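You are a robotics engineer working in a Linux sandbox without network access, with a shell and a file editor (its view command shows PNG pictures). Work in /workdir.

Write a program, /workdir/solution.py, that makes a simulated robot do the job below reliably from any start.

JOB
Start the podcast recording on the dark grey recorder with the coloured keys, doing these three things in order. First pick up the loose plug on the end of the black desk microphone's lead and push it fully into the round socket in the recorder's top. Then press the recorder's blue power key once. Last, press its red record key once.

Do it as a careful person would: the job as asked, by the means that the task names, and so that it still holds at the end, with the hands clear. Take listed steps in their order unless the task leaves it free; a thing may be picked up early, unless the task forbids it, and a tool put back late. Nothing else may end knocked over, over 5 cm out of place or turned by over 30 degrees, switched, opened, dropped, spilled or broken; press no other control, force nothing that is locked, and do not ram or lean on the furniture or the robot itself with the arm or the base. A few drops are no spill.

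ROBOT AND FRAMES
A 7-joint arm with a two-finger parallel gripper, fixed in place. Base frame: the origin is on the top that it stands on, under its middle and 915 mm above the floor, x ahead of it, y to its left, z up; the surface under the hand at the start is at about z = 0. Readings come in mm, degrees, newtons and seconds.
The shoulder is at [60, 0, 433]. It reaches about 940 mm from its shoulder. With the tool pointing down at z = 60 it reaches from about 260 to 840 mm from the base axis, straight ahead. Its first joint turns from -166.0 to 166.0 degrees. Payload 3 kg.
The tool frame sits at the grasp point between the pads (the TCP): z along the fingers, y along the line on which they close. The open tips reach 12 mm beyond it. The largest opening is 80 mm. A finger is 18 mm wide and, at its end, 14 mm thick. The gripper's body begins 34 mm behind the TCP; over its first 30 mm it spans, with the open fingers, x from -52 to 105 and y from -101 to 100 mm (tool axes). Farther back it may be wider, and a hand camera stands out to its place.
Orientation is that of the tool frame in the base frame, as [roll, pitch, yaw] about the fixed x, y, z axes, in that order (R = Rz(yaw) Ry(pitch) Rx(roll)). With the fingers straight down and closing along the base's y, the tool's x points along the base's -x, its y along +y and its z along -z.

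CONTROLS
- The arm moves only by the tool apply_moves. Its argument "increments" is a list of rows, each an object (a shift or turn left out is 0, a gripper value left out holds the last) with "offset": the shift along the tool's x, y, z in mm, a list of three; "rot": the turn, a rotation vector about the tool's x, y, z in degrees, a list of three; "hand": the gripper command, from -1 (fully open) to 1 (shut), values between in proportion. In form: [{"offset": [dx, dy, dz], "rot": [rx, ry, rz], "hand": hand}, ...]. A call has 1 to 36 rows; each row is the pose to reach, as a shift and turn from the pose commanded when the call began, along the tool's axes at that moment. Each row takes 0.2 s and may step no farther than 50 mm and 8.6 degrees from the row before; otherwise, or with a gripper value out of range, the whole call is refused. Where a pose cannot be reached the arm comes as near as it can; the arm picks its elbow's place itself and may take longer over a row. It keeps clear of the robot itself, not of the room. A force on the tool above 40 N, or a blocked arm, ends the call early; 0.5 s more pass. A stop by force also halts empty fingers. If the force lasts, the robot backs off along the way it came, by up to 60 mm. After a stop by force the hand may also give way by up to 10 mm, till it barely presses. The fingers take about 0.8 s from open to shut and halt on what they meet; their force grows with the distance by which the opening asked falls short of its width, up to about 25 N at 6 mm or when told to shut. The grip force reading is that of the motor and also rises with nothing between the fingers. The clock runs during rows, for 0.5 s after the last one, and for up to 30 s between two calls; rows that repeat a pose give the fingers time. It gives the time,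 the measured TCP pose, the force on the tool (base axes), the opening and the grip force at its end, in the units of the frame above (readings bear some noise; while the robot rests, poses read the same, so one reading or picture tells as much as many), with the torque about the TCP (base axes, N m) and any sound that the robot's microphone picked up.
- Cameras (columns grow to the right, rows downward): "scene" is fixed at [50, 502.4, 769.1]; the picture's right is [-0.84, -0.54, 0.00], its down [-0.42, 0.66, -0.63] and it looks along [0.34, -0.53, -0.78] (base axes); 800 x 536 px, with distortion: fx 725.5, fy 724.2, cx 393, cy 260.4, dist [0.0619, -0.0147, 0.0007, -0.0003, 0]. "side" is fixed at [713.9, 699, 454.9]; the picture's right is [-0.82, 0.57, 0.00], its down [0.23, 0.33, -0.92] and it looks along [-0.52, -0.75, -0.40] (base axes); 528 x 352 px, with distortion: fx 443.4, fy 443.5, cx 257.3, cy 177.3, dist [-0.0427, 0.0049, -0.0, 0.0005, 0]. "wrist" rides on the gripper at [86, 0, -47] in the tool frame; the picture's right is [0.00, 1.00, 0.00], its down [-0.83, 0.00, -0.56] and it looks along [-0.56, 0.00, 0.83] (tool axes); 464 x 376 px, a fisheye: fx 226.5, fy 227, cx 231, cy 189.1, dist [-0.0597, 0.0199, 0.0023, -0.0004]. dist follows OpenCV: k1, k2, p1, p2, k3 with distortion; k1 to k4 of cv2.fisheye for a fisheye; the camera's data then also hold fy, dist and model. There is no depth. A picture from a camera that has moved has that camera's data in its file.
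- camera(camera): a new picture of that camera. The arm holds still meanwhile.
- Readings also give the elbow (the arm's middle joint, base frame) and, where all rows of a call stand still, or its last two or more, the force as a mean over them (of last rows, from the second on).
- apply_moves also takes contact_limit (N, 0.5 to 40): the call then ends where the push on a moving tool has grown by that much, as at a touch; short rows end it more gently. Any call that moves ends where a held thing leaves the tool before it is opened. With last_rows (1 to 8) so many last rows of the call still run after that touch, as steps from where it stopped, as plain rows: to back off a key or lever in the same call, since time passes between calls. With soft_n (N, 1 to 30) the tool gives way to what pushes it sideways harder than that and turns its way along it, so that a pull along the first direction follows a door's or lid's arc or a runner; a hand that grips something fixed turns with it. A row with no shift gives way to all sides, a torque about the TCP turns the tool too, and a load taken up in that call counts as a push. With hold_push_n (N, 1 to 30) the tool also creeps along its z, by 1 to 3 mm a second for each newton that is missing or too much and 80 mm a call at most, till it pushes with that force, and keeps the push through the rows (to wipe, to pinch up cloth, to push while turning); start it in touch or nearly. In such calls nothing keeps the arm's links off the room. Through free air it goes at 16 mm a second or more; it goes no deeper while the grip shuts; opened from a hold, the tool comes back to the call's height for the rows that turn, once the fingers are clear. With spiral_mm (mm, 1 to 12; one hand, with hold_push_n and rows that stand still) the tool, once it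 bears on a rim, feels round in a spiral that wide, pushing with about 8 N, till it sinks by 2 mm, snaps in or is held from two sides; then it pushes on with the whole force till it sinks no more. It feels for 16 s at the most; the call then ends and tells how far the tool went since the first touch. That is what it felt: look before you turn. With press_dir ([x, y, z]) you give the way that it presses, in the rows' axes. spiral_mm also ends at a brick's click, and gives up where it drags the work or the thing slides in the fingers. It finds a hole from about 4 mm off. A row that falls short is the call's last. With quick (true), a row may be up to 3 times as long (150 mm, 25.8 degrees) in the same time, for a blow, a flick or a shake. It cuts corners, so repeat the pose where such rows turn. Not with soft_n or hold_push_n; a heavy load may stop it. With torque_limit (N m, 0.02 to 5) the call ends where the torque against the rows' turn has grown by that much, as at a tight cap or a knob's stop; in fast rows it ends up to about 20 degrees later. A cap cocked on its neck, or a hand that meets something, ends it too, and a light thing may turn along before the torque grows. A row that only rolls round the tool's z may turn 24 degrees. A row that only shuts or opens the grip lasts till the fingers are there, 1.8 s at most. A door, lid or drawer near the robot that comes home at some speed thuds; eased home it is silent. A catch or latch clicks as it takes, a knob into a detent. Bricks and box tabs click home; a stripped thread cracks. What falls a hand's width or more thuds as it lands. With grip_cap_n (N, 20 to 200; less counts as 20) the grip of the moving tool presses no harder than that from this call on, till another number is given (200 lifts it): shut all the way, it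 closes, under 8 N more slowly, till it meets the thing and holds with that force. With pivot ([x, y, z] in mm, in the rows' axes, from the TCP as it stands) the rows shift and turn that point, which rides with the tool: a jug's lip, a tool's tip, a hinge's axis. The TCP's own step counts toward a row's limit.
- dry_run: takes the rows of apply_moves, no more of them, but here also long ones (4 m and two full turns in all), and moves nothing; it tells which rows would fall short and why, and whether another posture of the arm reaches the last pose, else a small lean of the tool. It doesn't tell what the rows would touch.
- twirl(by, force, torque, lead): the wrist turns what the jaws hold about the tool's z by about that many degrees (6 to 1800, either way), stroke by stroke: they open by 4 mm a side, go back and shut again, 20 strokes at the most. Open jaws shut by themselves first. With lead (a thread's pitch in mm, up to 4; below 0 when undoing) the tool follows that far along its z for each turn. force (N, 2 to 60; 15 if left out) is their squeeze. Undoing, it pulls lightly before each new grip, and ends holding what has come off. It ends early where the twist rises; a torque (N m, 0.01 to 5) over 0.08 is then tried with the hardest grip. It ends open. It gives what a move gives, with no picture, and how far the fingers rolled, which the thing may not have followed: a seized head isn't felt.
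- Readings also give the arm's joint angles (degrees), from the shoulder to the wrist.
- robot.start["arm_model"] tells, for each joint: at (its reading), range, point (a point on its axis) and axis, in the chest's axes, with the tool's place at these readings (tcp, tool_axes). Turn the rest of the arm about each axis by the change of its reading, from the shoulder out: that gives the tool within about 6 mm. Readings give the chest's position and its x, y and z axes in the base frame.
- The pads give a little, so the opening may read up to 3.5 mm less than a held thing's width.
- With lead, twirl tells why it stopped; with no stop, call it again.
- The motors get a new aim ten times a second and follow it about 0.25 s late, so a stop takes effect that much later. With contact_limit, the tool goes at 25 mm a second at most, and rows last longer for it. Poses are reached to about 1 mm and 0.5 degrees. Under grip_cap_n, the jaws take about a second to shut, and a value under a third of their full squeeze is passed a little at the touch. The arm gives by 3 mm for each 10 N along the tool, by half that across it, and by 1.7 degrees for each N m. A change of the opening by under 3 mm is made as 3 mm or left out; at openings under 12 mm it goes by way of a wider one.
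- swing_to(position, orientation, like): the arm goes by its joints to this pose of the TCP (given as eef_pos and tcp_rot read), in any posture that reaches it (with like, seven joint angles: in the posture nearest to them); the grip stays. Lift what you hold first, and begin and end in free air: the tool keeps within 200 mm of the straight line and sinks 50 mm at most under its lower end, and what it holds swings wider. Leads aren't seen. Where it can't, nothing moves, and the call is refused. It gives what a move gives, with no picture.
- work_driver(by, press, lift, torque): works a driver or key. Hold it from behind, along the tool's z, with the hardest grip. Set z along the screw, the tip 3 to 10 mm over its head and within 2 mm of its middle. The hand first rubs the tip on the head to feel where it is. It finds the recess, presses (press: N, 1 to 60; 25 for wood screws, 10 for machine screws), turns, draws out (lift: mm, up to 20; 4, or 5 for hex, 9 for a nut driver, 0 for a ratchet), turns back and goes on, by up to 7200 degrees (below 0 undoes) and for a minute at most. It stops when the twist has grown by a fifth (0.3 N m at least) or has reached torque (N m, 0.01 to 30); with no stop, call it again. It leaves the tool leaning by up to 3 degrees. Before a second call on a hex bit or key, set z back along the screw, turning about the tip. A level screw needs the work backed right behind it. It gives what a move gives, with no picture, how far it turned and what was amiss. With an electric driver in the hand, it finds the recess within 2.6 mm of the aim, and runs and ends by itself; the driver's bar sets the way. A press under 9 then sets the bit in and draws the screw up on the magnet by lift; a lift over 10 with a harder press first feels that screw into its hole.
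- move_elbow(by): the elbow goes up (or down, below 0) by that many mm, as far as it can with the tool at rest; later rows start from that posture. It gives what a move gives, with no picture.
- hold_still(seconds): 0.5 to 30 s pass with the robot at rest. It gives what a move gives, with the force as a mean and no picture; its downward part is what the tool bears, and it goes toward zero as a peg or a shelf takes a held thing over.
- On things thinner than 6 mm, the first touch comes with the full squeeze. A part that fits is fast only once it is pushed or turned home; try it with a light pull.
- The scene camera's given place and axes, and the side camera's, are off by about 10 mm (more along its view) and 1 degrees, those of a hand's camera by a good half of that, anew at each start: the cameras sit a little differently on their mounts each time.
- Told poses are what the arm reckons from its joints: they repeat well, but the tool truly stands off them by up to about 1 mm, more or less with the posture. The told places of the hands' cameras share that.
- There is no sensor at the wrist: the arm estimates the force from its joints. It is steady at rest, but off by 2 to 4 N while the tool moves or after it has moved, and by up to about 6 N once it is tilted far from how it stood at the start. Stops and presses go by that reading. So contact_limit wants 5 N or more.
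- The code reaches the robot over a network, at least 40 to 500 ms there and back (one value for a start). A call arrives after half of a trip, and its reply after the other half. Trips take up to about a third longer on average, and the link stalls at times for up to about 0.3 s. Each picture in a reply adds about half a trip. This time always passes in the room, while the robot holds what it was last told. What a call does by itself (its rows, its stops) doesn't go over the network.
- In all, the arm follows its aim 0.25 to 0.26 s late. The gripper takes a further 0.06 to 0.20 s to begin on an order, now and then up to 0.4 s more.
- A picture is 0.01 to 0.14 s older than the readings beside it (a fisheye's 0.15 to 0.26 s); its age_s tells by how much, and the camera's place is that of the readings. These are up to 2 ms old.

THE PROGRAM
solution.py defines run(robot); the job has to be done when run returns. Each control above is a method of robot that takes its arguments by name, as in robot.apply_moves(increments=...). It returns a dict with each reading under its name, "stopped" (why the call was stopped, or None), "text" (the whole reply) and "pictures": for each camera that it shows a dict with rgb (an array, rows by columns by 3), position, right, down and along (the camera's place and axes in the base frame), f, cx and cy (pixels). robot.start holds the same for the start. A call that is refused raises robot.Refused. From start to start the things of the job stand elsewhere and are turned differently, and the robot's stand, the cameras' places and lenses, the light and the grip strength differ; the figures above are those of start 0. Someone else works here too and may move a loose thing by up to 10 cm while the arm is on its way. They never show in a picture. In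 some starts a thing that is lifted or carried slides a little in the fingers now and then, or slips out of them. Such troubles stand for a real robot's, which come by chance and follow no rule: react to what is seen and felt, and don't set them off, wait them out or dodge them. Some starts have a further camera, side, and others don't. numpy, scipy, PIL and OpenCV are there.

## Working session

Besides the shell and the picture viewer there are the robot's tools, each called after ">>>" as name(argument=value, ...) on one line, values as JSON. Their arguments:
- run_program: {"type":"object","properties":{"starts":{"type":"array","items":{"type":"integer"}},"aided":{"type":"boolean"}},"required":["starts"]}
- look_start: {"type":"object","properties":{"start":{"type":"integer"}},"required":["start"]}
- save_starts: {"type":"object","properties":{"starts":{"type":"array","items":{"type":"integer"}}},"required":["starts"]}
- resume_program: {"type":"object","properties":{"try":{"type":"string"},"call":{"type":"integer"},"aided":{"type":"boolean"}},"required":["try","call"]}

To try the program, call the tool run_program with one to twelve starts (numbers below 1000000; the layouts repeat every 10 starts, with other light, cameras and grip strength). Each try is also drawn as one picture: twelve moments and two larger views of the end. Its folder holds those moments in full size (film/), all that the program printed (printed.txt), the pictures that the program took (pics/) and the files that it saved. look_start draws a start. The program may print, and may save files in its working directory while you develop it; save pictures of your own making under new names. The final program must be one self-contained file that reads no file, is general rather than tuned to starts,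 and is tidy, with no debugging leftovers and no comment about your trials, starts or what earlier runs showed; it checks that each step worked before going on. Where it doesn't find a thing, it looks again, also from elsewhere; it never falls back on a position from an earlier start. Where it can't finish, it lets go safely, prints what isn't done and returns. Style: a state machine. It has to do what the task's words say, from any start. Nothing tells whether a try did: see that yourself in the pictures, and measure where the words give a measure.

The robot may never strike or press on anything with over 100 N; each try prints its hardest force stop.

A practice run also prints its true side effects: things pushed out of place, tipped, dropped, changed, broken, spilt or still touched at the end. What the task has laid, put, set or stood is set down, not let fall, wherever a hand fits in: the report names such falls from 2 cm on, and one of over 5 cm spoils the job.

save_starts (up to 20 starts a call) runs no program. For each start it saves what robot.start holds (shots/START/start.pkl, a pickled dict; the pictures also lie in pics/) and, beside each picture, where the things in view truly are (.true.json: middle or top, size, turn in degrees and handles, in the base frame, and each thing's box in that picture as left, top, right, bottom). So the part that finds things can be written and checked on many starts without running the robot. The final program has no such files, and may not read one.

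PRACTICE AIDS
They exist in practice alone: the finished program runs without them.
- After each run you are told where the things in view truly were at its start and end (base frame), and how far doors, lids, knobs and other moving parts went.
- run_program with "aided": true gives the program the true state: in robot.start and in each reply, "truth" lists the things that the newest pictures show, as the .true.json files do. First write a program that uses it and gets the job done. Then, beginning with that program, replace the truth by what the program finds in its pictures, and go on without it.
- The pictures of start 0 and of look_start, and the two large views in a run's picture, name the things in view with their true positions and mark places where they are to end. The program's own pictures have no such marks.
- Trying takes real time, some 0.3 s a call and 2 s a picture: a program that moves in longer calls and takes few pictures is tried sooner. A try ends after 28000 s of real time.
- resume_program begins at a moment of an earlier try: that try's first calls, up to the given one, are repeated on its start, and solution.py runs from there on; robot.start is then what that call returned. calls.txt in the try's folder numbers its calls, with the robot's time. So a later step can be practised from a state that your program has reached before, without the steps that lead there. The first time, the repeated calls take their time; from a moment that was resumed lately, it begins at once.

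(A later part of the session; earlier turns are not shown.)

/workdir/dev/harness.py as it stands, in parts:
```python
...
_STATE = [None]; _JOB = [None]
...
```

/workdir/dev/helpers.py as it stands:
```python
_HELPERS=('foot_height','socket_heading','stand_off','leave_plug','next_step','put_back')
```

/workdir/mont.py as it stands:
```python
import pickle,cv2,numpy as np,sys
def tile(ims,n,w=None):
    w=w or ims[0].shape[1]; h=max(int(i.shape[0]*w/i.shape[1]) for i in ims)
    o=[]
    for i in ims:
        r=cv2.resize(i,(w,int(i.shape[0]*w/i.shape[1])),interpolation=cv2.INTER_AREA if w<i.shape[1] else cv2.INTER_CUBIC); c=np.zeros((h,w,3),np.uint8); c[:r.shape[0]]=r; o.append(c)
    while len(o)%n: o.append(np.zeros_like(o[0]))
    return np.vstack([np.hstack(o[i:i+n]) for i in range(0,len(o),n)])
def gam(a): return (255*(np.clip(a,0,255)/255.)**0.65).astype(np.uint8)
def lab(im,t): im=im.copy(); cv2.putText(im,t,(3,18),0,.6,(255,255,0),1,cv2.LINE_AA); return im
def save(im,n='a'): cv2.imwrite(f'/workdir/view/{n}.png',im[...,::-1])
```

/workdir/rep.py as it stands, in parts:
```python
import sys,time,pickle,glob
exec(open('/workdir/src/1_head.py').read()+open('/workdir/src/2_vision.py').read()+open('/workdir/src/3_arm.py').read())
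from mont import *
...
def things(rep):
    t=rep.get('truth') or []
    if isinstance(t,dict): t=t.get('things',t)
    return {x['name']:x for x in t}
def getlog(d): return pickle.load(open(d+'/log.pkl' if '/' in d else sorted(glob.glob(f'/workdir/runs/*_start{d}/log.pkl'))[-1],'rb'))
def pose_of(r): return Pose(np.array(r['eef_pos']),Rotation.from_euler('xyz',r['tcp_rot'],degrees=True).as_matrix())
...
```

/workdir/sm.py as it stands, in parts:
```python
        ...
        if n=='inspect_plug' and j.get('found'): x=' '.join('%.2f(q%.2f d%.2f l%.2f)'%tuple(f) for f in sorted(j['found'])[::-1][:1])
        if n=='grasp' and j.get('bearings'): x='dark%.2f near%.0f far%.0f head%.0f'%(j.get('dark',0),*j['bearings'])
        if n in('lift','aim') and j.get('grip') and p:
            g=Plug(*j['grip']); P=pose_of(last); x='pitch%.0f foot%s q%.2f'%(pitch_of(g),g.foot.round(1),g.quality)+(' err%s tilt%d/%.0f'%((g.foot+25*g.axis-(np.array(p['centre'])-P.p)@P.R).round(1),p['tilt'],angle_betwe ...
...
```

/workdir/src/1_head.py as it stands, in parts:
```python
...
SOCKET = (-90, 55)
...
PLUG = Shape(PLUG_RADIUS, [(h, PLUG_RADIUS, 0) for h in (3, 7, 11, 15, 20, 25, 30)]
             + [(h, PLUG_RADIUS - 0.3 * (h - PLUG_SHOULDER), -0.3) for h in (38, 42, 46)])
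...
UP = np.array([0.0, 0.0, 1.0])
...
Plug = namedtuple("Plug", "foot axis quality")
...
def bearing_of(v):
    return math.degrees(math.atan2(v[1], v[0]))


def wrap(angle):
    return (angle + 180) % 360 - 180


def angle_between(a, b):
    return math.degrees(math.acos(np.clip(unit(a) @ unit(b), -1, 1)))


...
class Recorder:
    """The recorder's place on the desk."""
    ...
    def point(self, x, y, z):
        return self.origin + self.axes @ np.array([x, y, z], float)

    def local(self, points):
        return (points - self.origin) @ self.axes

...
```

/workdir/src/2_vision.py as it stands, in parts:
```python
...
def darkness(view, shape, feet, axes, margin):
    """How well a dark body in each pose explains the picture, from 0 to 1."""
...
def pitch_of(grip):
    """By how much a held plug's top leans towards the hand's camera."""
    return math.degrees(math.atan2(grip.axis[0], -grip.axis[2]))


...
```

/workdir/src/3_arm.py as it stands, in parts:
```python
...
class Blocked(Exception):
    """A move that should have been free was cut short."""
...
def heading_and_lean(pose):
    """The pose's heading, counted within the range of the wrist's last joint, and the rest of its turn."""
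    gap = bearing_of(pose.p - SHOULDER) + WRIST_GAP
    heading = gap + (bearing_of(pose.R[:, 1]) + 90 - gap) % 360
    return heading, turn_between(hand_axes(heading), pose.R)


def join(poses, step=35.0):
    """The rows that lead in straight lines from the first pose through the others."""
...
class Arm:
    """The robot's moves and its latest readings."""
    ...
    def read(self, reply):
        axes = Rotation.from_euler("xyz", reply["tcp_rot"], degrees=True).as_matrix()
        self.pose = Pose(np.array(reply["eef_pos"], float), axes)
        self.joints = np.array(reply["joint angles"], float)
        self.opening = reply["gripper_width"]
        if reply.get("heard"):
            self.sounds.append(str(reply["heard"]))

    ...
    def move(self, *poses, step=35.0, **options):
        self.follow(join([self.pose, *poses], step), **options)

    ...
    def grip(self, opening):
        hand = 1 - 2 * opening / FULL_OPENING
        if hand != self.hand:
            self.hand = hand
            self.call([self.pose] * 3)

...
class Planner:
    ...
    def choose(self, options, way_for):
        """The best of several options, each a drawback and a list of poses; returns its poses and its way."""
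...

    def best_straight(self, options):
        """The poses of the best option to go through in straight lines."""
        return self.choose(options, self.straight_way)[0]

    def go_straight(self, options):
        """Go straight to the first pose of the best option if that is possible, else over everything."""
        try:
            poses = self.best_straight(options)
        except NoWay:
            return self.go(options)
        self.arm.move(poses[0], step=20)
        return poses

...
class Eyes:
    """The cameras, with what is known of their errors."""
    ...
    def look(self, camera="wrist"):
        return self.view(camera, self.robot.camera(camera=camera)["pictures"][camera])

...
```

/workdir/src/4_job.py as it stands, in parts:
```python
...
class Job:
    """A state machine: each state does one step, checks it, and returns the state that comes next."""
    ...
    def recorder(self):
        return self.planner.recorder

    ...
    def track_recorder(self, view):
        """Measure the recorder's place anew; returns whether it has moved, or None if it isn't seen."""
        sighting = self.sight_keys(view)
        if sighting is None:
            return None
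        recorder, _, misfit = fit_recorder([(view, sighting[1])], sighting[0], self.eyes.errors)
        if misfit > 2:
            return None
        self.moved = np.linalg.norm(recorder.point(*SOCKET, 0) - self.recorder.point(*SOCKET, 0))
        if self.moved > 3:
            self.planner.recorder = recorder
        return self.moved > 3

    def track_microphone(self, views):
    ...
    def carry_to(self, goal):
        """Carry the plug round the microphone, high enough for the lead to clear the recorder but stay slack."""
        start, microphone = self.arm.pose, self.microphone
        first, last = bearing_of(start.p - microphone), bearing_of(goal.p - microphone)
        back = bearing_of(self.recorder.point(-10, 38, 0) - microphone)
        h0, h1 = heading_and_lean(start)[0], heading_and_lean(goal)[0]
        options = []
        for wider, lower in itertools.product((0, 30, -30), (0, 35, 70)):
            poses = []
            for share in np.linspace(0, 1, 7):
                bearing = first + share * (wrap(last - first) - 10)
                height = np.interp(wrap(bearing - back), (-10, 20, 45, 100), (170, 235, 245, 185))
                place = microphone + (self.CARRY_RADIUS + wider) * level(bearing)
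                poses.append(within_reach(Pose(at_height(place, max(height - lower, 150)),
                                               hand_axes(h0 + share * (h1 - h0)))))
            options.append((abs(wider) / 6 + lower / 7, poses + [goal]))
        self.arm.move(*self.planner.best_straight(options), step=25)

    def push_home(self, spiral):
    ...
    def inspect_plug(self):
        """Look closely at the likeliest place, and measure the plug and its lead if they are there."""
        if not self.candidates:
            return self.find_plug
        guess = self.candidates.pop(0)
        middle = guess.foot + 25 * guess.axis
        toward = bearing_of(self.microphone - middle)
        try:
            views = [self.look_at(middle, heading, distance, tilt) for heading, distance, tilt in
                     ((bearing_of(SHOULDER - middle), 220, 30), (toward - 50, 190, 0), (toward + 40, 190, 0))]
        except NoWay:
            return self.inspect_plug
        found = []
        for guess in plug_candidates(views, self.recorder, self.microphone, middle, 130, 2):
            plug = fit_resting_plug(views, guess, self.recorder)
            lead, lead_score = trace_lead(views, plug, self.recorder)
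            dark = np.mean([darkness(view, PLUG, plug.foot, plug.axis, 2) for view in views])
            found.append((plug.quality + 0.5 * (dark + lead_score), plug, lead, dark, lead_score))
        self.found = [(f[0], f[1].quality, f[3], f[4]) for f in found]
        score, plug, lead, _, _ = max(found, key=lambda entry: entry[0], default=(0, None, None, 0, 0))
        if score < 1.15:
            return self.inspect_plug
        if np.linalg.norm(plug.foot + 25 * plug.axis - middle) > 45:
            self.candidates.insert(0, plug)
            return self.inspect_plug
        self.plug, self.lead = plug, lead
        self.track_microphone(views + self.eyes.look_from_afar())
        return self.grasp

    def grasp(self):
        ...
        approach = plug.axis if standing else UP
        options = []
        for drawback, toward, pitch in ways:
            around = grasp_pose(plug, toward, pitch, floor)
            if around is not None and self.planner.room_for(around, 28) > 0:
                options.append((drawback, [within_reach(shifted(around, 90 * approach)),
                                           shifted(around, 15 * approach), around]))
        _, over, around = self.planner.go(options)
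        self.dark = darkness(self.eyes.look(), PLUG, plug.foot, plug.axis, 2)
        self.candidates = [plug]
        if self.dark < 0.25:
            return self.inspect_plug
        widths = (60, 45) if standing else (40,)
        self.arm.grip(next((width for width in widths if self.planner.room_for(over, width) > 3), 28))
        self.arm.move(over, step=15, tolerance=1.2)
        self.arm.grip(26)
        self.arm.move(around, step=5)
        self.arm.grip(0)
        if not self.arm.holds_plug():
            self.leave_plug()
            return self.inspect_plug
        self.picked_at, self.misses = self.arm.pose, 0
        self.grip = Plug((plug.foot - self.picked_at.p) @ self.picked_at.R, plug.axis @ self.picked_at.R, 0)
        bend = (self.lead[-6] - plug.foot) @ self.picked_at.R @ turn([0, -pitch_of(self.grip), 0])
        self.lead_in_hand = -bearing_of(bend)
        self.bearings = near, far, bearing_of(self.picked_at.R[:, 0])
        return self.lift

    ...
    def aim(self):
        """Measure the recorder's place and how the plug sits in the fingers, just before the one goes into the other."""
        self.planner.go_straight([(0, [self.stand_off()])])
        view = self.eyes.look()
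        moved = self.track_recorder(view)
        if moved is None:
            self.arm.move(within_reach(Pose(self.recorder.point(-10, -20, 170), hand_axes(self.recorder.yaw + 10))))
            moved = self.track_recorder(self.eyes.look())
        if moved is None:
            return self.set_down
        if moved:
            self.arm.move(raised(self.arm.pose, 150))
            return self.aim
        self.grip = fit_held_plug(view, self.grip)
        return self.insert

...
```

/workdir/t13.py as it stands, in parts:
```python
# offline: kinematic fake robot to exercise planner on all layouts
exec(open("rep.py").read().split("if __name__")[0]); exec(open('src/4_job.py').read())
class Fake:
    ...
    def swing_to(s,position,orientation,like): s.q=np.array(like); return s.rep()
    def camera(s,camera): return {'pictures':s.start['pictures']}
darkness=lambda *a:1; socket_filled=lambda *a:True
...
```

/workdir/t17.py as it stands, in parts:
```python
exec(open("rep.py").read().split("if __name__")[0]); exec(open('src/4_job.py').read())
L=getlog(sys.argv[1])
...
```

```bash
cd /workdir; cat > t18.py <<'EOF'
exec(open("rep.py").read().split("if __name__")[0])
for d in sorted(glob.glob('runs/0*')):
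    try: L=getlog(d)
    except Exception as e: continue
    if not isinstance(L,list) or not L or 'kind' not in L[0]: continue
    T=None; out=[]; grabbed=False
    for e in L:
        if 'reply' not in e: continue
        t=things(e['reply'])
        if T is None: T=dict(t); cams=list(e['reply']['pictures']); continue
        if e.get('state')=='lift': grabbed=True
        for n,x in t.items():
            k='centre' if 'centre' in x else None
            if n in T and k and np.linalg.norm(np.subtract(x[k],T[n][k]))>8 and not (grabbed and 'plug' in n): out.append((e.get('state'),n,T[n][k],x[k]))
            T[n]=x
    print(d,cams,out[:3])
print(list(T))
EOF
python3 t18.py; python3 t13.py 27 37 47
```

```text
runs/005_start20 ['scene', 'wrist', 'side'] [('carry', 'microphone plug', [287.0, 268.0, 26.0], [288.0, 242.0, 73.0]), ('carry', 'desk microphone cord', [316.0, 100.0, 17.0], [317.0, 92.0, 31.0]), ('carry', 'microphone plug', [288.0, 242.0, 73.0], [416.0, 207.0, 233.0])]
runs/007_start21 ['scene', 'wrist', 'side'] [('carry', 'microphone plug', [258.0, 252.0, 25.0], [263.0, 227.0, 73.0]), ('carry', 'desk microphone cord', [320.0, 77.0, 18.0], [326.0, 70.0, 32.0]), ('carry', 'microphone plug', [263.0, 227.0, 73.0], [337.0, 211.0, 223.0])]
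runs/007_start22 ['scene', 'wrist', 'side'] [('grasp', 'microphone plug', [252.0, 213.0, 25.0], [250.0, 220.0, 9.0]), ('grasp', 'desk microphone cord', [350.0, 87.0, 45.0], [328.0, 78.0, 38.0])]
runs/007_start23 ['scene', 'wrist', 'side'] [('carry', 'microphone plug', [53.0, 644.0, 27.0], [66.0, 622.0, 76.0]), ('carry', 'desk microphone cord', [206.0, 476.0, 43.0], [225.0, 476.0, 62.0]), ('carry', 'microphone plug', [66.0, 622.0, 76.0], [185.0, 533.0, 232.0])]
runs/007_start24 ['scene', 'wrist', 'side'] [('carry', 'microphone plug', [282.0, 225.0, 26.0], [283.0, 211.0, 75.0]), ('carry', 'desk microphone cord', [371.0, 71.0, 38.0], [371.0, 66.0, 51.0]), ('carry', 'microphone plug', [283.0, 211.0, 75.0], [435.0, 180.0, 236.0])]
runs/007_start25 ['scene', 'wrist', 'side'] [('carry', 'microphone plug', [296.0, 411.0, 25.0], [306.0, 389.0, 73.0]), ('carry', 'desk microphone cord', [415.0, 234.0, 29.0], [418.0, 227.0, 38.0]), ('carry', 'microphone plug', [306.0, 388.0, 73.0], [550.0, 335.0, 235.0])]
runs/007_start26 ['scene', 'wrist', 'side'] [('grasp', 'desk microphone cord', [341.0, 17.0, 52.0], [341.0, 18.0, 42.0]), ('carry', 'microphone plug', [333.0, 215.0, 26.0], [326.0, 191.0, 71.0]), ('carry', 'desk microphone cord', [340.0, 15.0, 42.0], [341.0, 3.0, 54.0])]
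runs/007_start27 ['scene', 'wrist', 'side'] []
runs/007_start28 ['scene', 'wrist', 'side'] [('carry', 'microphone plug', [62.0, 460.0, 25.0], [71.0, 436.0, 73.0]), ('carry', 'desk microphone cord', [182.0, 279.0, 43.0], [198.0, 276.0, 55.0]), ('carry', 'microphone plug', [71.0, 436.0, 73.0], [179.0, 347.0, 228.0])]
runs/007_start29 ['scene', 'wrist', 'side'] [('carry', 'microphone plug', [479.0, 100.0, 69.0], [461.0, 83.0, 115.0]), ('carry', 'desk microphone cord', [410.0, -65.0, 48.0], [405.0, -69.0, 62.0]), ('carry', 'microphone plug', [461.0, 83.0, 115.0], [453.0, 5.0, 104.0])]
runs/009_start31 ['scene', 'wrist', 'side'] [('lift', 'desk microphone cord', [324.0, 77.0, 18.0], [329.0, 71.0, 33.0]), ('carry', 'desk microphone cord', [329.0, 71.0, 33.0], [408.0, 48.0, 123.0]), ('carry', 'desk microphone cord', [408.0, 48.0, 123.0], [478.0, 0.0, 59.0])]
runs/009_start32 ['scene', 'wrist', 'side'] [('lift', 'desk microphone cord', [351.0, 86.0, 39.0], [346.0, 85.0, 52.0]), ('carry', 'desk microphone cord', [345.0, 86.0, 54.0], [397.0, 70.0, 129.0]), ('carry', 'desk microphone cord', [397.0, 70.0, 129.0], [417.0, 49.0, 63.0])]
runs/009_start33 ['scene', 'wrist', 'side'] [('lift', 'desk microphone cord', [206.0, 475.0, 43.0], [226.0, 475.0, 61.0]), ('carry', 'desk microphone cord', [226.0, 475.0, 61.0], [316.0, 432.0, 148.0]), ('carry', 'desk microphone cord', [316.0, 432.0, 148.0], [400.0, 410.0, 83.0])]
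runs/009_start34 ['scene', 'wrist', 'side'] [('lift', 'desk microphone cord', [369.0, 72.0, 36.0], [372.0, 63.0, 49.0]), ('carry', 'desk microphone cord', [372.0, 63.0, 49.0], [424.0, 40.0, 128.0]), ('carry', 'desk microphone cord', [424.0, 40.0, 128.0], [447.0, 19.0, 60.0])]
runs/009_start35 ['scene', 'wrist', 'side'] [('lift', 'desk microphone cord', [416.0, 234.0, 28.0], [422.0, 229.0, 38.0]), ('carry', 'desk microphone cord', [422.0, 229.0, 38.0], [527.0, 199.0, 125.0]), ('carry', 'desk microphone cord', [527.0, 199.0, 125.0], [564.0, 163.0, 64.0])]
runs/009_start37 ['scene', 'wrist', 'side'] [('lift', 'desk microphone cord', [279.0, -5.0, 16.0], [279.0, -12.0, 26.0]), ('recover', 'desk microphone cord', [279.0, -12.0, 26.0], [282.0, -12.0, 77.0]), ('survey', 'desk microphone cord', [282.0, -12.0, 77.0], [275.0, -4.0, 20.0])]
runs/010_start40 ['scene', 'wrist', 'side'] [('lift', 'desk microphone cord', [313.0, 101.0, 22.0], [313.0, 91.0, 43.0]), ('carry', 'desk microphone cord', [313.0, 91.0, 43.0], [375.0, 70.0, 124.0]), ('carry', 'desk microphone cord', [375.0, 70.0, 124.0], [406.0, 55.0, 64.0])]
runs/010_start42 ['scene', 'wrist', 'side'] [('lift', 'desk microphone cord', [351.0, 87.0, 44.0], [348.0, 88.0, 62.0]), ('carry', 'desk microphone cord', [348.0, 88.0, 62.0], [401.0, 63.0, 136.0]), ('carry', 'desk microphone cord', [401.0, 63.0, 136.0], [477.0, -28.0, 50.0])]
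runs/010_start44 ['scene', 'wrist', 'side'] [('lift', 'desk microphone cord', [371.0, 75.0, 41.0], [377.0, 66.0, 58.0]), ('carry', 'desk microphone cord', [377.0, 66.0, 58.0], [435.0, 23.0, 128.0]), ('carry', 'desk microphone cord', [435.0, 23.0, 128.0], [485.0, 2.0, 60.0])]
runs/010_start45 ['scene', 'wrist', 'side'] [('lift', 'desk microphone cord', [418.0, 234.0, 34.0], [433.0, 233.0, 49.0]), ('carry', 'desk microphone cord', [433.0, 233.0, 49.0], [506.0, 192.0, 116.0]), ('carry', 'desk microphone cord', [506.0, 192.0, 116.0], [571.0, 161.0, 64.0])]
runs/010_start46 ['scene', 'wrist', 'side'] [('lift', 'desk microphone cord', [344.0, 17.0, 51.0], [351.0, 5.0, 70.0]), ('recover', 'desk microphone cord', [351.0, 5.0, 70.0], [363.0, 12.0, 41.0]), ('lift', 'desk microphone cord', [363.0, 12.0, 41.0], [368.0, 6.0, 56.0])]
runs/010_start47 ['scene', 'wrist', 'side'] [('lift', 'desk microphone cord', [277.0, -6.0, 23.0], [277.0, -15.0, 44.0]), ('carry', 'desk microphone cord', [277.0, -15.0, 44.0], [337.0, -35.0, 122.0]), ('carry', 'desk microphone cord', [337.0, -35.0, 122.0], [363.0, -49.0, 65.0])]
runs/010_start48 ['scene', 'wrist', 'side'] [('lift', 'desk microphone cord', [183.0, 278.0, 46.0], [195.0, 279.0, 47.0]), ('lift', 'desk microphone cord', [189.0, 276.0, 47.0], [197.0, 276.0, 46.0]), ('recover', 'desk microphone cord', [197.0, 276.0, 46.0], [181.0, 266.0, 85.0])]
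runs/010_start49 ['scene', 'wrist', 'side'] [('lift', 'desk microphone cord', [406.0, -65.0, 55.0], [398.0, -69.0, 72.0]), ('carry', 'desk microphone cord', [398.0, -69.0, 72.0], [415.0, -134.0, 50.0]), ('insert', 'desk microphone cord', [415.0, -134.0, 49.0], [437.0, -89.0, 65.0])]
['microphone plug', 'podcast recorder', 'recorder power key', 'record key', 'desk fader', 'radio fader', 'erase key', 'stop key', 'foam windscreen', 'play key', 'desk microphone cord', 'mirror light switch', 'desk microphone', 'disinfectant refill bottle', 'lid', 'tool cabinet top drawer', 'podcast recorder cord', 'podcast recorder plug', 'water bottle', 'cutting comb', 'glass']
The microphone is plugged in, and the power key and the record key have each been pressed once.
27 0/0 0/0 0/0 0/0 |insp 0/0 0/0 0/0 |grasp 4/1 pitch25 lih40 n-88 f-88 h-128 |carry 0/0 |ins 0/0 |check 0/0 |power 4/0 |record 0/0 0/0
The microphone is plugged in, and the power key and the record key have each been pressed once.
37 0/0 0/0 0/0 0/0 |insp 0/0 0/0 0/0 |grasp 2/0 pitch25 lih43 n-142 f-113 h-162 |carry 0/0 |ins 0/0 |check 0/0 |power 0/0 |record 0/0 0/0
The microphone is plugged in, and the power key and the record key have each been pressed once.
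47 0/0 0/0 0/0 0/0 |insp 0/0 0/0 0/0 |grasp 2/0 pitch25 lih45 n-142 f-112 h-162 |carry 0/0 |ins 0/0 |check 0/0 |power 0/1 |record 0/0 0/0
```

```bash
cd /workdir; cat > t19.py <<'EOF'
exec(open("rep.py").read().split("if __name__")[0])
for s in (40,31,42,33,44,45,46,47,48,49):
    L=getlog(str(s)); T={}
    for e in L[:25]:
        if 'reply' in e: T={**things(e['reply']),**T}
    j=[e for e in L if e['kind']=='state' and e['name']=='survey'][-1]['job']; rec=Recorder(*j['rec'][1:])
    print(s,'rec',rec.origin[:2],'%.0f'%wrap(rec.yaw),'base@',rec.local(np.zeros(3))[:2].round(), '; '.join('%s %s %s'%(n[-14:],rec.local(np.array(x.get('centre',x.get('top')),float)).round().astype(int),x.get('size')) for n,x in T.items() if not any(k in n for k in ('key','fader','cord','desk mic')) and n!='podcast recorder'))
EOF
python3 t19.py
```

```text
40 rec [465.6 141.2] -135 base@ [ 428. -231.] icrophone plug [  40 -218   25] [19.0, 19.0, 50.0]; oam windscreen [234 -31 212] [58.0, 56.0, 50.0]; net top drawer [ 134 -139 -150] None; cutting comb [380 -16   2] [190.0, 30.0, 4.0]; glass [339 144  46] [80.0, 78.0, 92.0]; lid [150 291 210] [32.0, 32.0, 13.0]; water bottle [150 291 107] [64.0, 64.0, 213.0]; ectant jar lid [279 280 256] [90.0, 90.0, 58.0]; sinfectant jar [279 280 118] [84.0, 84.0, 235.0]
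31 rec [502.1 106.9] -135 base@ [ 429. -282.] icrophone plug [  73 -277   26] [19.0, 19.0, 50.0]; oam windscreen [235 -30 212] [58.0, 56.0, 50.0]; cutting comb [380 -16   2] [190.0, 30.0, 4.0]; glass [342 144  46] [80.0, 78.0, 92.0]; lid [152 290 210] [32.0, 32.0, 13.0]; water bottle [152 290 107] [64.0, 64.0, 213.0]; r light switch [-147  358  285] None
42 rec [466.1 141.4] -135 base@ [ 429. -231.] icrophone plug [ 100 -202   25] [19.0, 19.0, 50.0]; oam windscreen [235 -30 212] [58.0, 56.0, 50.0]; cutting comb [380 -16   2] [190.0, 30.0, 4.0]; glass [340 145  46] [80.0, 78.0, 92.0]; bottle trigger [506  -3 190] None; neck brush [455  69  65] [60.0, 58.0, 130.0]; lid [151 290 210] [32.0, 32.0, 13.0]; water bottle [151 290 107] [64.0, 64.0, 213.0]; ectant jar lid [281 280 256] [90.0, 90.0, 58.0]; sinfectant jar [281 280 118] [84.0, 84.0, 235.0]; g gel jar pump [426 277 162] None
33 rec [280.5 528.6] -90 base@ [ 528. -282.] icrophone plug [-114 -224   27] [19.0, 19.0, 50.0]; oam windscreen [233 -31 212] [58.0, 56.0, 50.0]; lid [150 289 210] [32.0, 32.0, 13.0]; water bottle [150 289 107] [64.0, 64.0, 213.0]; net top drawer [ 133 -140 -150] None; cutting comb [379 -17   2] [190.0, 30.0, 4.0]; glass [339 143  46] [80.0, 78.0, 92.0]; ectant jar lid [280 279 256] [90.0, 90.0, 58.0]; bottle trigger [505  -4 190] None; neck brush [454  68  65] [60.0, 58.0, 130.0]
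44 rec [501.8 105.7] -135 base@ [ 427. -283.] icrophone plug [  64 -237   25] [19.0, 19.0, 50.0]; oam windscreen [234 -32 212] [58.0, 56.0, 50.0]; net top drawer [ 134 -140 -150] None; cutting comb [379 -18   2] [190.0, 30.0, 4.0]; glass [341 142  46] [80.0, 78.0, 92.0]; lid [152 289 210] [32.0, 32.0, 13.0]; water bottle [152 289 107] [64.0, 64.0, 213.0]; ectant jar lid [282 278 256] [90.0, 90.0, 58.0]; hold hairspray [381 266 574] [54.0, 54.0, 188.0]; sinfectant jar [282 278 118] [84.0, 84.0, 235.0]; bottle trigger [505  -6 190] None
45 rec [643.8 246.9] -135 base@ [ 629. -283.] icrophone plug [ 129 -360   25] [19.0, 19.0, 50.0]; oam windscreen [234 -32 212] [58.0, 56.0, 50.0]; net top drawer [ 134 -140 -150] None; cutting comb [380 -17   2] [190.0, 30.0, 4.0]; glass [340 143  46] [80.0, 78.0, 92.0]; lid [151 288 210] [32.0, 32.0, 13.0]; water bottle [151 288 107] [64.0, 64.0, 213.0]; sinfectant jar [281 278 118] [84.0, 84.0, 235.0]; ectant jar lid [281 278 256] [90.0, 90.0, 58.0]; bottle trigger [506  -5 190] None; neck brush [455  68  65] [60.0, 58.0, 130.0]; g gel jar pump [426 276 162] None; tyling gel jar [426 288  69] [74.0, 74.0, 137.0]
46 rec [431.   34.2] -135 base@ [ 330. -279.] icrophone plug [ -57 -192   25] [19.0, 19.0, 50.0]; oam windscreen [234 -29 212] [58.0, 56.0, 50.0]; net top drawer [ 135 -139 -150] None; lid [148 290 210] [32.0, 32.0, 13.0]; glass [338 147  46] [80.0, 78.0, 92.0]; cutting comb [379 -14   2] [190.0, 30.0, 4.0]; water bottle [148 290 107] [64.0, 64.0, 213.0]; ectant jar lid [278 281 256] [90.0, 90.0, 58.0]; hop pomade tin [237 261 491] [71.0, 71.0, 22.0]; pomade tin lid [237 261 500] [71.0, 71.0, 10.0];  refill bottle [ 77 270 576] [72.0, 72.0, 192.0]
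47 rec [431.7  35.5] -135 base@ [ 330. -281.] icrophone plug [  43 -227   25] [19.0, 19.0, 50.0]; oam windscreen [236 -30 212] [58.0, 56.0, 50.0]; net top drawer [ 136 -140 -150] None; cutting comb [381 -16   2] [190.0, 30.0, 4.0]; lid [151 289 210] [32.0, 32.0, 13.0]; water bottle [151 289 107] [64.0, 64.0, 213.0]; r light switch [-149  356  285] None
48 rec [229.3 329.2] -90 base@ [ 330. -229.] icrophone plug [-130 -166   25] [19.0, 19.0, 50.0]; net top drawer [ 135 -138 -150] None; cutting comb [379 -13   2] [190.0, 30.0, 4.0]; lid [149 291 210] [32.0, 32.0, 13.0]; glass [339 146  46] [80.0, 78.0, 92.0]; oam windscreen [234 -29 212] [58.0, 56.0, 50.0]; water bottle [149 291 107] [64.0, 64.0, 213.0];  refill bottle [ 79 271 576] [72.0, 72.0, 192.0]
49 rec [431.3  35.2] -135 base@ [ 330. -280.] icrophone plug [-77 -13  68] [19.0, 19.0, 50.0]; oam windscreen [235 -30 212] [58.0, 56.0, 50.0]; lid [151 290 210] [32.0, 32.0, 13.0]; water bottle [151 290 107] [64.0, 64.0, 213.0]; r light switch [-150  356  285] None; net top drawer [ 135 -140 -150] None; cutting comb [380 -15   2] [190.0, 30.0, 4.0];  refill bottle [ 80 270 576] [72.0, 72.0, 192.0]
```

View /workdir/start0/pics/000_scene.png

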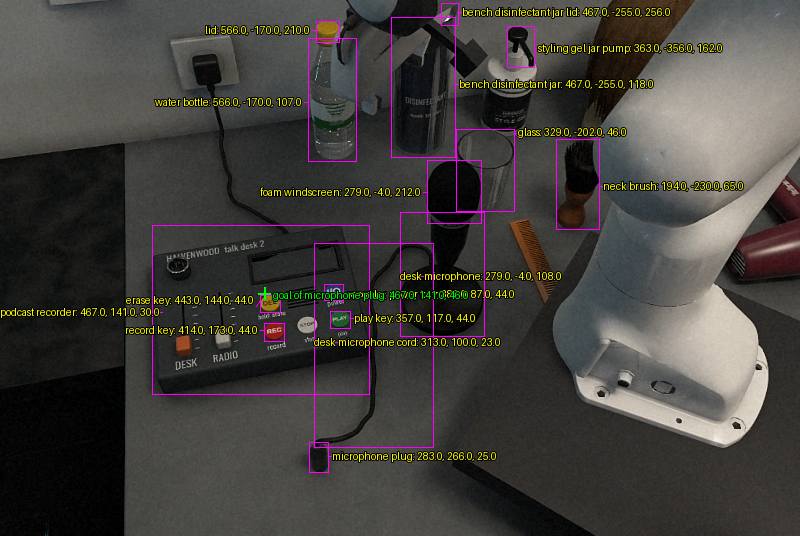

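```bash
cd /workdir; cp -r src src_v2; python3 - <<'EOF'
import re
p='src/4_job.py'; s=open(p).read()
def rep(a,b):
    global s
    assert s.count(a)==1,(a,s.count(a)); s=s.replace(a,b)
rep("""        self.moved = np.linalg.norm(recorder.point(*SOCKET, 0) - self.recorder.point(*SOCKET, 0))
        if self.moved > 3:
            self.planner.recorder = recorder
        return self.moved > 3
""","""        moved = np.linalg.norm(recorder.point(*SOCKET, 0) - self.recorder.point(*SOCKET, 0)) > 3
        if moved:
            self.planner.recorder = recorder
        return moved
""")
rep("""        self.arm.move(*self.planner.best_straight(options), step=25)
""","""        self.arm.move(*self.planner.go_straight(options)[1:], step=25)
""")
rep("""plug, lead, dark, lead_score))
        self.found = [(f[0], f[1].quality, f[3], f[4]) for f in found]
        score, plug, lead, _, _ = max(found, key=lambda entry: entry[0], default=(0, None, None, 0, 0))
""","""plug, lead))
        score, plug, lead = max(found, key=lambda entry: entry[0], default=(0, None, None))
""")
rep("""        self.dark = darkness(self.eyes.look(), PLUG, plug.foot, plug.axis, 2)
        self.candidates = [plug]
        if self.dark < 0.25:
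""","""        self.candidates = [plug]
        if darkness(self.eyes.look(), PLUG, plug.foot, plug.axis, 2) < 0.25:
""")
rep("""        self.bearings = near, far, bearing_of(self.picked_at.R[:, 0])
""","")
rep("""            return self.set_down
        self.eyes.look()
""","""            return self.set_down
""")
open(p,'w').write(s)
p='src/3_arm.py'; s=open(p).read()
rep('''    def best_straight(self, options):
        """The poses of the best option to go through in straight lines."""
        return self.choose(options, self.straight_way)[0]

''','')
rep("poses = self.best_straight(options)","poses, _ = self.choose(options, self.straight_way)")
open(p,'w').write(s)
EOF
cat > dev/exp.py <<'EOF'

# ---- practice experiment: let go of the plug once during the carry, to exercise the recovery
_follow = Arm.follow
_DROP = [True]
def follow(self, path, *a, **k):
    if _DROP[0] and _STATE[0] == 'carry' and len(path) > 9:
        _DROP[0] = False
        rng = np.random.default_rng(int(self.robot.start['pictures']['scene']['rgb'].sum()))
        n = int(rng.uniform(0, 1) * len(path)) + 1
        _follow(self, path[:n], *a, **k)
        self.grip(40); self.grip(0)
        raise Blocked('let go on purpose at %d of %d' % (n, len(path)))
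    return _follow(self, path, *a, **k)
Arm.follow = follow
_look = Eyes.look
_push = Job.push_home
def push_home(self, spiral):
    self.eyes.look(); self.eyes.look('scene')
    return _push(self, spiral)
Job.push_home = push_home
EOF
cat > build.sh <<'EOF'
#!/bin/bash
cd /workdir
cat src/1_head.py > solution.py; printf '\n\n' >> solution.py; cat src/2_vision.py src/3_arm.py src/4_job.py >> solution.py
if [ -n "$1" ]; then cat dev/helpers.py dev/harness.py >> solution.py; fi
if [ -n "$2" ]; then cat dev/$2.py >> solution.py; fi
python3 -c "import ast;ast.parse(open('solution.py').read())"
EOF
python3 - <<'EOF'
s=open('/workdir/sm.py').read()
s=s.replace("""        if n=='grasp' and j.get('bearings'): x='dark%.2f near%.0f far%.0f head%.0f'%(j.get('dark',0),*j['bearings'])
""","""        if n=='inspect_plug' and e['next']=='grasp' and p:
            g=Plug(*j['plug']); x='q%.2f at%s tilt%d/%.0f err%s'%(g.quality,Recorder(*j['rec'][1:]).local(np.array(p['centre'])).round().astype(int),p['tilt'],angle_between(g.axis,UP),(g.foot+25*g.axis-p['centre']).round(1))
        if n=='grasp' and e['next']=='lift': x='pitch%.0f head%.0f'%(pitch_of(Plug(*j['grip'])),wrap(heading_and_lean(pose_of(last))[0]-j['rec'][3]))
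        if n=='recover' and p: x='at%s tilt%d'%(Recorder(*j['rec'][1:]).local(np.array(p['centre'])).round().astype(int),p['tilt'])
""")
open('/workdir/sm.py','w').write(s)
EOF
./build.sh dev exp; python3 sm.py 46
```

```text
46 find_recorder survey find inspect[q0.84 at[ -57 -192   25] tilt0/2 err[ 0.8 -0.7 -0.6]] grasp[pitch15 head123] lift[pitch19 foot[-11.3   0.7  31.9] q0.89 err[-2.5  0.7  1.2] tilt4/3] carry[EXC NoWay('there is no free way')] recover[at[ -60 -184   24] tilt49 EXC Blocked('stopped in row 4: the held thing left the tool;] recover[at[ -61 -184   24] tilt49] survey find inspect[q0.98 at[ -61 -185   24] tilt49/49 err[ 0.6 -1.2 -0.7]] grasp[pitch45 head134] lift[pitch47 foot[-23.7   0.6  23.1] q0.68 err[0.1 0.9 0.3] tilt49/51] carry aim[pitch47 foot[-20.3   0.6  24. ] q0.68 err[3.3 0.8 0.4] tilt40/47] insert[z45 tilt0 snap] release check power[click] record[click] finish
```

>>> run_program(starts=[50,51,53,56], aided=true)

```text
start 50: the program ran to its end; ended at 212 s after 137 calls; force stops 0; side effects: none; picture: runs/011_start50/film.png
truly, at the start (base frame, mm): microphone plug middle [283.0, 266.0, 25.0], turned 177.0 degrees; podcast recorder middle [467.0, 141.0, 30.0], turned -135.0 degrees; recorder power key middle [387.0, 87.0, 44.0], slid to -0.0 (shut 0.0, open 2.0); record key middle [414.0, 173.0, 44.0], slid to -0.0 (shut 0.0, open 2.0); foam windscreen middle [279.0, -4.0, 212.0], turned -135.0 degrees; bench disinfectant jar lid middle [467.0, -255.0, 256.0], turned -135.0 degrees; lid middle [566.0, -170.0, 210.0], turned -135.0 degrees; desk microphone middle [279.0, -4.0, 108.0], turned -135.0 degrees; green spray bottle trigger middle [107.0, -215.0, 190.0], turned to -0.0 degrees (shut 0.0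, open 20.0); styling gel jar pump middle [363.0, -356.0, 162.0], slid to -0.0 (shut 0.0, open 14.0); bench disinfectant jar middle [467.0, -255.0, 118.0], turned -135.0 degrees; neck brush middle [194.0, -230.0, 65.0], turned -135.0 degrees; glass middle [329.0, -202.0, 46.0], turned -135.0 degrees; water bottle middle [566.0, -170.0, 107.0], turned -135.0 degrees; play key middle [357.0, 117.0, 44.0], slid to -0.0 (shut 0.0, open 2.0); desk microphone cord middle [313.0, 100.0, 23.0]
truly, at the end (base frame, mm): microphone plug middle [569.0, 166.0, 70.0], turned -149.0 degrees; podcast recorder middle [467.0, 141.0, 30.0], turned -135.0 degrees; recorder power key middle [387.0, 87.0, 44.0], slid to -0.0 (shut 0.0, open 2.0); record key middle [414.0, 173.0, 44.0], slid to -0.0 (shut 0.0, open 2.0); radio fader middle [455.0, 217.0, 51.0], slid to 0.0 (shut 0.0, open 70.0); erase key middle [443.0, 144.0, 44.0], slid to -0.0 (shut 0.0, open 2.0); stop key middle [385.0, 145.0, 44.0], slid to -0.0 (shut 0.0, open 2.0); play key middle [357.0, 117.0, 44.0], slid to -0.0 (shut 0.0, open 2.0); desk fader middle [487.0, 249.0, 51.0], slid to 0.0 (shut 0.0, open 70.0); foam windscreen middle [279.0, -4.0, 212.0], turned -135.0 degrees; desk microphone cord middle [469.0, 51.0, 52.0]; desk microphone middle [279.0, -4.0, 108.0], turned -135.0 degrees; lid middle [566.0, -170.0, 210.0], turned -135.0 degrees; podcast recorder cord middle [643.0, -31.0, 20.0]; water bottle middle [566.0, -170.0, 107.0], turned -135.0 degrees; bench disinfectant jar lid middle [467.0, -255.0, 256.0], turned -135.0 degrees
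truly, parts that move: recorder power key slides from 0 (shut) to 2 (open) mm: -0 at the start, -0 to -0 on the way, -0 at the end; record key slides from 0 (shut) to 2 (open) mm: -0 at the start, -0 to -0 on the way, -0 at the end; green spray bottle trigger turns from 0 (shut) to 20 (open) degrees: -0 at the start, -0 to -0 on the way, -0 at the end; styling gel jar pump slides from 0 (shut) to 14 (open) mm: -0 at the start, -0 to -0 on the way, -0 at the end; play key slides from 0 (shut) to 2 (open) mm: -0 at the start, -0 to -0 on the way, -0 at the end; radio fader slides from 0 (shut) to 70 (open) mm: 0 at the start, 0 to 0 on the way, 0 at the end; desk fader slides from 0 (shut) to 70 (open) mm: 0 at the start, 0 to 0 on the way, 0 at the end; stop key slides from 0 (shut) to 2 (open) mm: -0 at the start, -0 to -0 on the way, -0 at the end
Interrupted in carry: let go on purpose at 2 of 19
Interrupted in grasp: there is no free way
The microphone is plugged in, and the power key and the record key have each been pressed once.

start 51: the program ran to its end; ended at 304 s after 144 calls; force stops 2, the hardest at 53 N; side effects: none; picture: runs/011_start51/film.png
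truly, at the start (base frame, mm): microphone plug middle [255.0, 250.0, 26.0], turned -165.0 degrees; podcast recorder middle [502.0, 106.0, 30.0], turned -135.0 degrees; recorder power key middle [422.0, 52.0, 44.0], slid to -0.0 (shut 0.0, open 2.0); record key middle [449.0, 138.0, 44.0], slid to -0.0 (shut 0.0, open 2.0); desk fader middle [522.0, 214.0, 51.0], slid to 0.0 (shut 0.0, open 70.0); radio fader middle [490.0, 182.0, 51.0], slid to 0.0 (shut 0.0, open 70.0); stop key middle [421.0, 110.0, 44.0], slid to -0.0 (shut 0.0, open 2.0)
truly, at the end (base frame, mm): microphone plug middle [539.0, 143.0, 53.0], turned -134.0 degrees; podcast recorder middle [502.0, 106.0, 30.0], turned -135.0 degrees; recorder power key middle [422.0, 52.0, 44.0], slid to -0.0 (shut 0.0, open 2.0); record key middle [449.0, 138.0, 44.0], slid to -0.0 (shut 0.0, open 2.0); foam windscreen middle [315.0, -41.0, 212.0], turned -137.0 degrees; green spray bottle trigger middle [143.0, -250.0, 190.0], turned to -0.0 degrees (shut 0.0, open 20.0); desk microphone middle [315.0, -41.0, 108.0], turned -137.0 degrees; neck brush middle [230.0, -265.0, 65.0], turned -135.0 degrees; cutting comb middle [223.0, -152.0, 2.0], turned -45.0 degrees; green spray bottle middle [113.0, -237.0, 117.0], turned 155.0 degrees; glass middle [364.0, -237.0, 46.0], turned -135.0 degrees; bench disinfectant jar lid middle [502.0, -290.0, 256.0], turned -135.0 degrees; styling gel jar pump middle [399.0, -391.0, 162.0], slid to -0.0 (shut 0.0, open 14.0); play key middle [392.0, 81.0, 44.0], slid to -0.0 (shut 0.0, open 2.0); desk microphone cord middle [437.0, 42.0, 41.0]; bench disinfectant jar middle [502.0, -290.0, 118.0], turned -135.0 degrees
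truly, parts that move: recorder power key slides from 0 (shut) to 2 (open) mm: -0 at the start, -0 to -0 on the way, -0 at the end; record key slides from 0 (shut) to 2 (open) mm: -0 at the start, -0 to -0 on the way, -0 at the end; desk fader slides from 0 (shut) to 70 (open) mm: 0 at the start, 0 to 0 on the way, 0 at the end; radio fader slides from 0 (shut) to 70 (open) mm: 0 at the start, 0 to 0 on the way, 0 at the end; stop key slides from 0 (shut) to 2 (open) mm: -0 at the start, -0 to -0 on the way, -0 at the end; play key slides from 0 (shut) to 2 (open) mm: -0 at the start, -0 to -0 on the way, -0 at the end; erase key slides from 0 (shut) to 2 (open) mm: -0 at the start, -0 to -0 on the way, -0 at the end; tool cabinet top drawer slides from 0 (shut) to 430 (open) mm: 0 at the start, 0 to 0 on the way, 0 at the end
Interrupted in carry: let go on purpose at 21 of 21
Interrupted in inspect_plug: the force on the tool passed its limit at 53 N (the readings are from after the stop); the commanded pose is now the measured one
Interrupted in inspect_plug: the force on the tool passed its limit at 40 N (the readings are from after the stop); the commanded pose is now the measured one
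Not done: plug in the microphone, press the power key, press the record key.

start 53: the program ran to its end; ended at 614 s after 244 calls; force stops 0; side effects: none; picture: runs/011_start53/film.png
truly, at the start (base frame, mm): microphone plug middle [56.0, 642.0, 27.0], turned 174.0 degrees; podcast recorder middle [280.0, 530.0, 30.0], turned -90.0 degrees; recorder power key middle [262.0, 435.0, 44.0], slid to -0.0 (shut 0.0, open 2.0); record key middle [220.0, 515.0, 44.0], slid to -0.0 (shut 0.0, open 2.0); foam windscreen middle [250.0, 295.0, 212.0], turned -90.0 degrees; desk microphone middle [250.0, 295.0, 108.0], turned -90.0 degrees; play key middle [220.0, 435.0, 44.0], slid to -0.0 (shut 0.0, open 2.0); desk microphone cord middle [207.0, 476.0, 46.0]; stop key middle [220.0, 475.0, 44.0], slid to -0.0 (shut 0.0, open 2.0); erase key middle [262.0, 515.0, 44.0], slid to -0.0 (shut 0.0, open 2.0); radio fader middle [218.0, 575.0, 51.0], slid to 0.0 (shut 0.0, open 70.0); desk fader middle [218.0, 620.0, 51.0], slid to 0.0 (shut 0.0, open 70.0); lid middle [570.0, 380.0, 210.0], turned -90.0 degrees; cutting comb middle [265.0, 150.0, 2.0], turned 0.0 degrees; bench disinfectant jar lid middle [560.0, 250.0, 256.0], turned -90.0 degrees; green spray bottle trigger middle [278.0, 24.0, 190.0], turned to -0.0 degrees (shut 0.0, open 20.0)
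truly, at the end (base frame, mm): microphone plug middle [332.0, 623.0, 70.0], turned 166.0 degrees; podcast recorder middle [279.0, 531.0, 30.0], turned -89.0 degrees; recorder power key middle [263.0, 436.0, 44.0], slid to -0.0 (shut 0.0, open 2.0); record key middle [220.0, 515.0, 44.0], slid to -0.0 (shut 0.0, open 2.0); radio fader middle [216.0, 575.0, 51.0], slid to 0.0 (shut 0.0, open 70.0); erase key middle [262.0, 516.0, 44.0], slid to -0.0 (shut 0.0, open 2.0); stop key middle [221.0, 475.0, 44.0], slid to -0.0 (shut 0.0, open 2.0); play key middle [221.0, 435.0, 44.0], slid to -0.0 (shut 0.0, open 2.0); desk fader middle [215.0, 620.0, 51.0], slid to 0.0 (shut 0.0, open 70.0); foam windscreen middle [250.0, 295.0, 212.0], turned -90.0 degrees; desk microphone cord middle [382.0, 465.0, 55.0]; desk microphone middle [250.0, 295.0, 108.0], turned -90.0 degrees; lid middle [570.0, 380.0, 210.0], turned -90.0 degrees; podcast recorder cord middle [528.0, 535.0, 19.0]; water bottle middle [570.0, 380.0, 107.0], turned -90.0 degrees; podcast recorder plug middle [638.0, 550.0, 130.0], turned -90.0 degrees
truly, parts that move: recorder power key slides from 0 (shut) to 2 (open) mm: -0 at the start, -0 to -0 on the way, -0 at the end; record key slides from 0 (shut) to 2 (open) mm: -0 at the start, -0 to -0 on the way, -0 at the end; play key slides from 0 (shut) to 2 (open) mm: -0 at the start, -0 to -0 on the way, -0 at the end; stop key slides from 0 (shut) to 2 (open) mm: -0 at the start, -0 to -0 on the way, -0 at the end; erase key slides from 0 (shut) to 2 (open) mm: -0 at the start, -0 to -0 on the way, -0 at the end; radio fader slides from 0 (shut) to 70 (open) mm: 0 at the start, 0 to 0 on the way, 0 at the end; desk fader slides from 0 (shut) to 70 (open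) mm: 0 at the start, 0 to 0 on the way, 0 at the end; green spray bottle trigger turns from 0 (shut) to 20 (open) degrees: -0 at the start, -0 to -0 on the way, -0 at the end
Interrupted in carry: let go on purpose at 10 of 11
The microphone is plugged in, and the power key and the record key have each been pressed once.

start 56: the program ran to its end; ended at 309 s after 203 calls; force stops 1, the hardest at 40 N; side effects: desk mic plug was dropped, not set down; picture: runs/011_start56/film.png
truly, at the start (base frame, mm): microphone plug middle [336.0, 211.0, 25.0], turned 69.0 degrees; podcast recorder middle [431.0, 35.0, 30.0], turned -135.0 degrees; recorder power key middle [351.0, -19.0, 44.0], slid to -0.0 (shut 0.0, open 2.0); record key middle [378.0, 67.0, 44.0], slid to -0.0 (shut 0.0, open 2.0); foam windscreen middle [244.0, -110.0, 212.0], turned -135.0 degrees; lid middle [530.0, -276.0, 210.0], turned -135.0 degrees; bench disinfectant jar lid middle [431.0, -361.0, 256.0], turned -135.0 degrees; desk microphone middle [244.0, -110.0, 108.0], turned -135.0 degrees; desk microphone cord middle [341.0, 17.0, 52.0]; play key middle [322.0, 11.0, 44.0], slid to -0.0 (shut 0.0, open 2.0); erase key middle [408.0, 38.0, 44.0], slid to -0.0 (shut 0.0, open 2.0); water bottle middle [530.0, -276.0, 107.0], turned -135.0 degrees; stop key middle [350.0, 39.0, 44.0], slid to -0.0 (shut 0.0, open 2.0); bench disinfectant jar middle [431.0, -361.0, 118.0], turned -135.0 degrees; radio fader middle [419.0, 111.0, 51.0], slid to 0.0 (shut 0.0, open 70.0); podcast recorder plug middle [699.0, -204.0, 130.0], turned -135.0 degrees
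truly, at the end (base frame, mm): microphone plug middle [583.0, 31.0, 10.0], turned -20.0 degrees; podcast recorder middle [431.0, 35.0, 30.0], turned -135.0 degrees; recorder power key middle [351.0, -19.0, 44.0], slid to -0.0 (shut 0.0, open 2.0); record key middle [378.0, 67.0, 44.0], slid to -0.0 (shut 0.0, open 2.0); stop key middle [350.0, 39.0, 44.0], slid to -0.0 (shut 0.0, open 2.0); play key middle [322.0, 11.0, 44.0], slid to -0.0 (shut 0.0, open 2.0); erase key middle [408.0, 38.0, 44.0], slid to -0.0 (shut 0.0, open 2.0); radio fader middle [419.0, 111.0, 51.0], slid to 0.0 (shut 0.0, open 70.0); desk microphone cord middle [432.0, 16.0, 40.0]; foam windscreen middle [237.0, -72.0, 213.0], turned -55.0 degrees; desk fader middle [451.0, 143.0, 51.0], slid to 0.0 (shut 0.0, open 70.0); desk microphone middle [237.0, -71.0, 108.0], turned -116.0 degrees; podcast recorder cord middle [608.0, -137.0, 20.0]; cutting comb middle [152.0, -223.0, 2.0], turned -45.0 degrees; lid middle [530.0, -276.0, 210.0], turned -135.0 degrees; glass middle [294.0, -308.0, 46.0], turned -135.0 degrees
truly, parts that move: recorder power key slides from 0 (shut) to 2 (open) mm: -0 at the start, -0 to -0 on the way, -0 at the end; record key slides from 0 (shut) to 2 (open) mm: -0 at the start, -0 to -0 on the way, -0 at the end; play key slides from 0 (shut) to 2 (open) mm: -0 at the start, -0 to -0 on the way, -0 at the end; erase key slides from 0 (shut) to 2 (open) mm: -0 at the start, -0 to -0 on the way, -0 at the end; stop key slides from 0 (shut) to 2 (open) mm: -0 at the start, -0 to -0 on the way, -0 at the end; radio fader slides from 0 (shut) to 70 (open) mm: 0 at the start, 0 to 0 on the way, 0 at the end; desk fader slides from 0 (shut) to 70 (open) mm: 0 at the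 start, 0 to 0 on the way, 0 at the end; tool cabinet second drawer slides from 0 (shut) to 430 (open) mm: 0 at the start, 0 to 0 on the way, 0 at the end
Interrupted in carry: let go on purpose at 11 of 17
Interrupted in inspect_plug: stopped in row 4: the force on the tool passed its limit at 40 N (the readings are from after the stop); the commanded pose is now the measured one
Interrupted in grasp: there is no free way
Interrupted in grasp: there is no free way
Interrupted in grasp: there is no free way
Not done: plug in the microphone, press the power key, press the record key.
```

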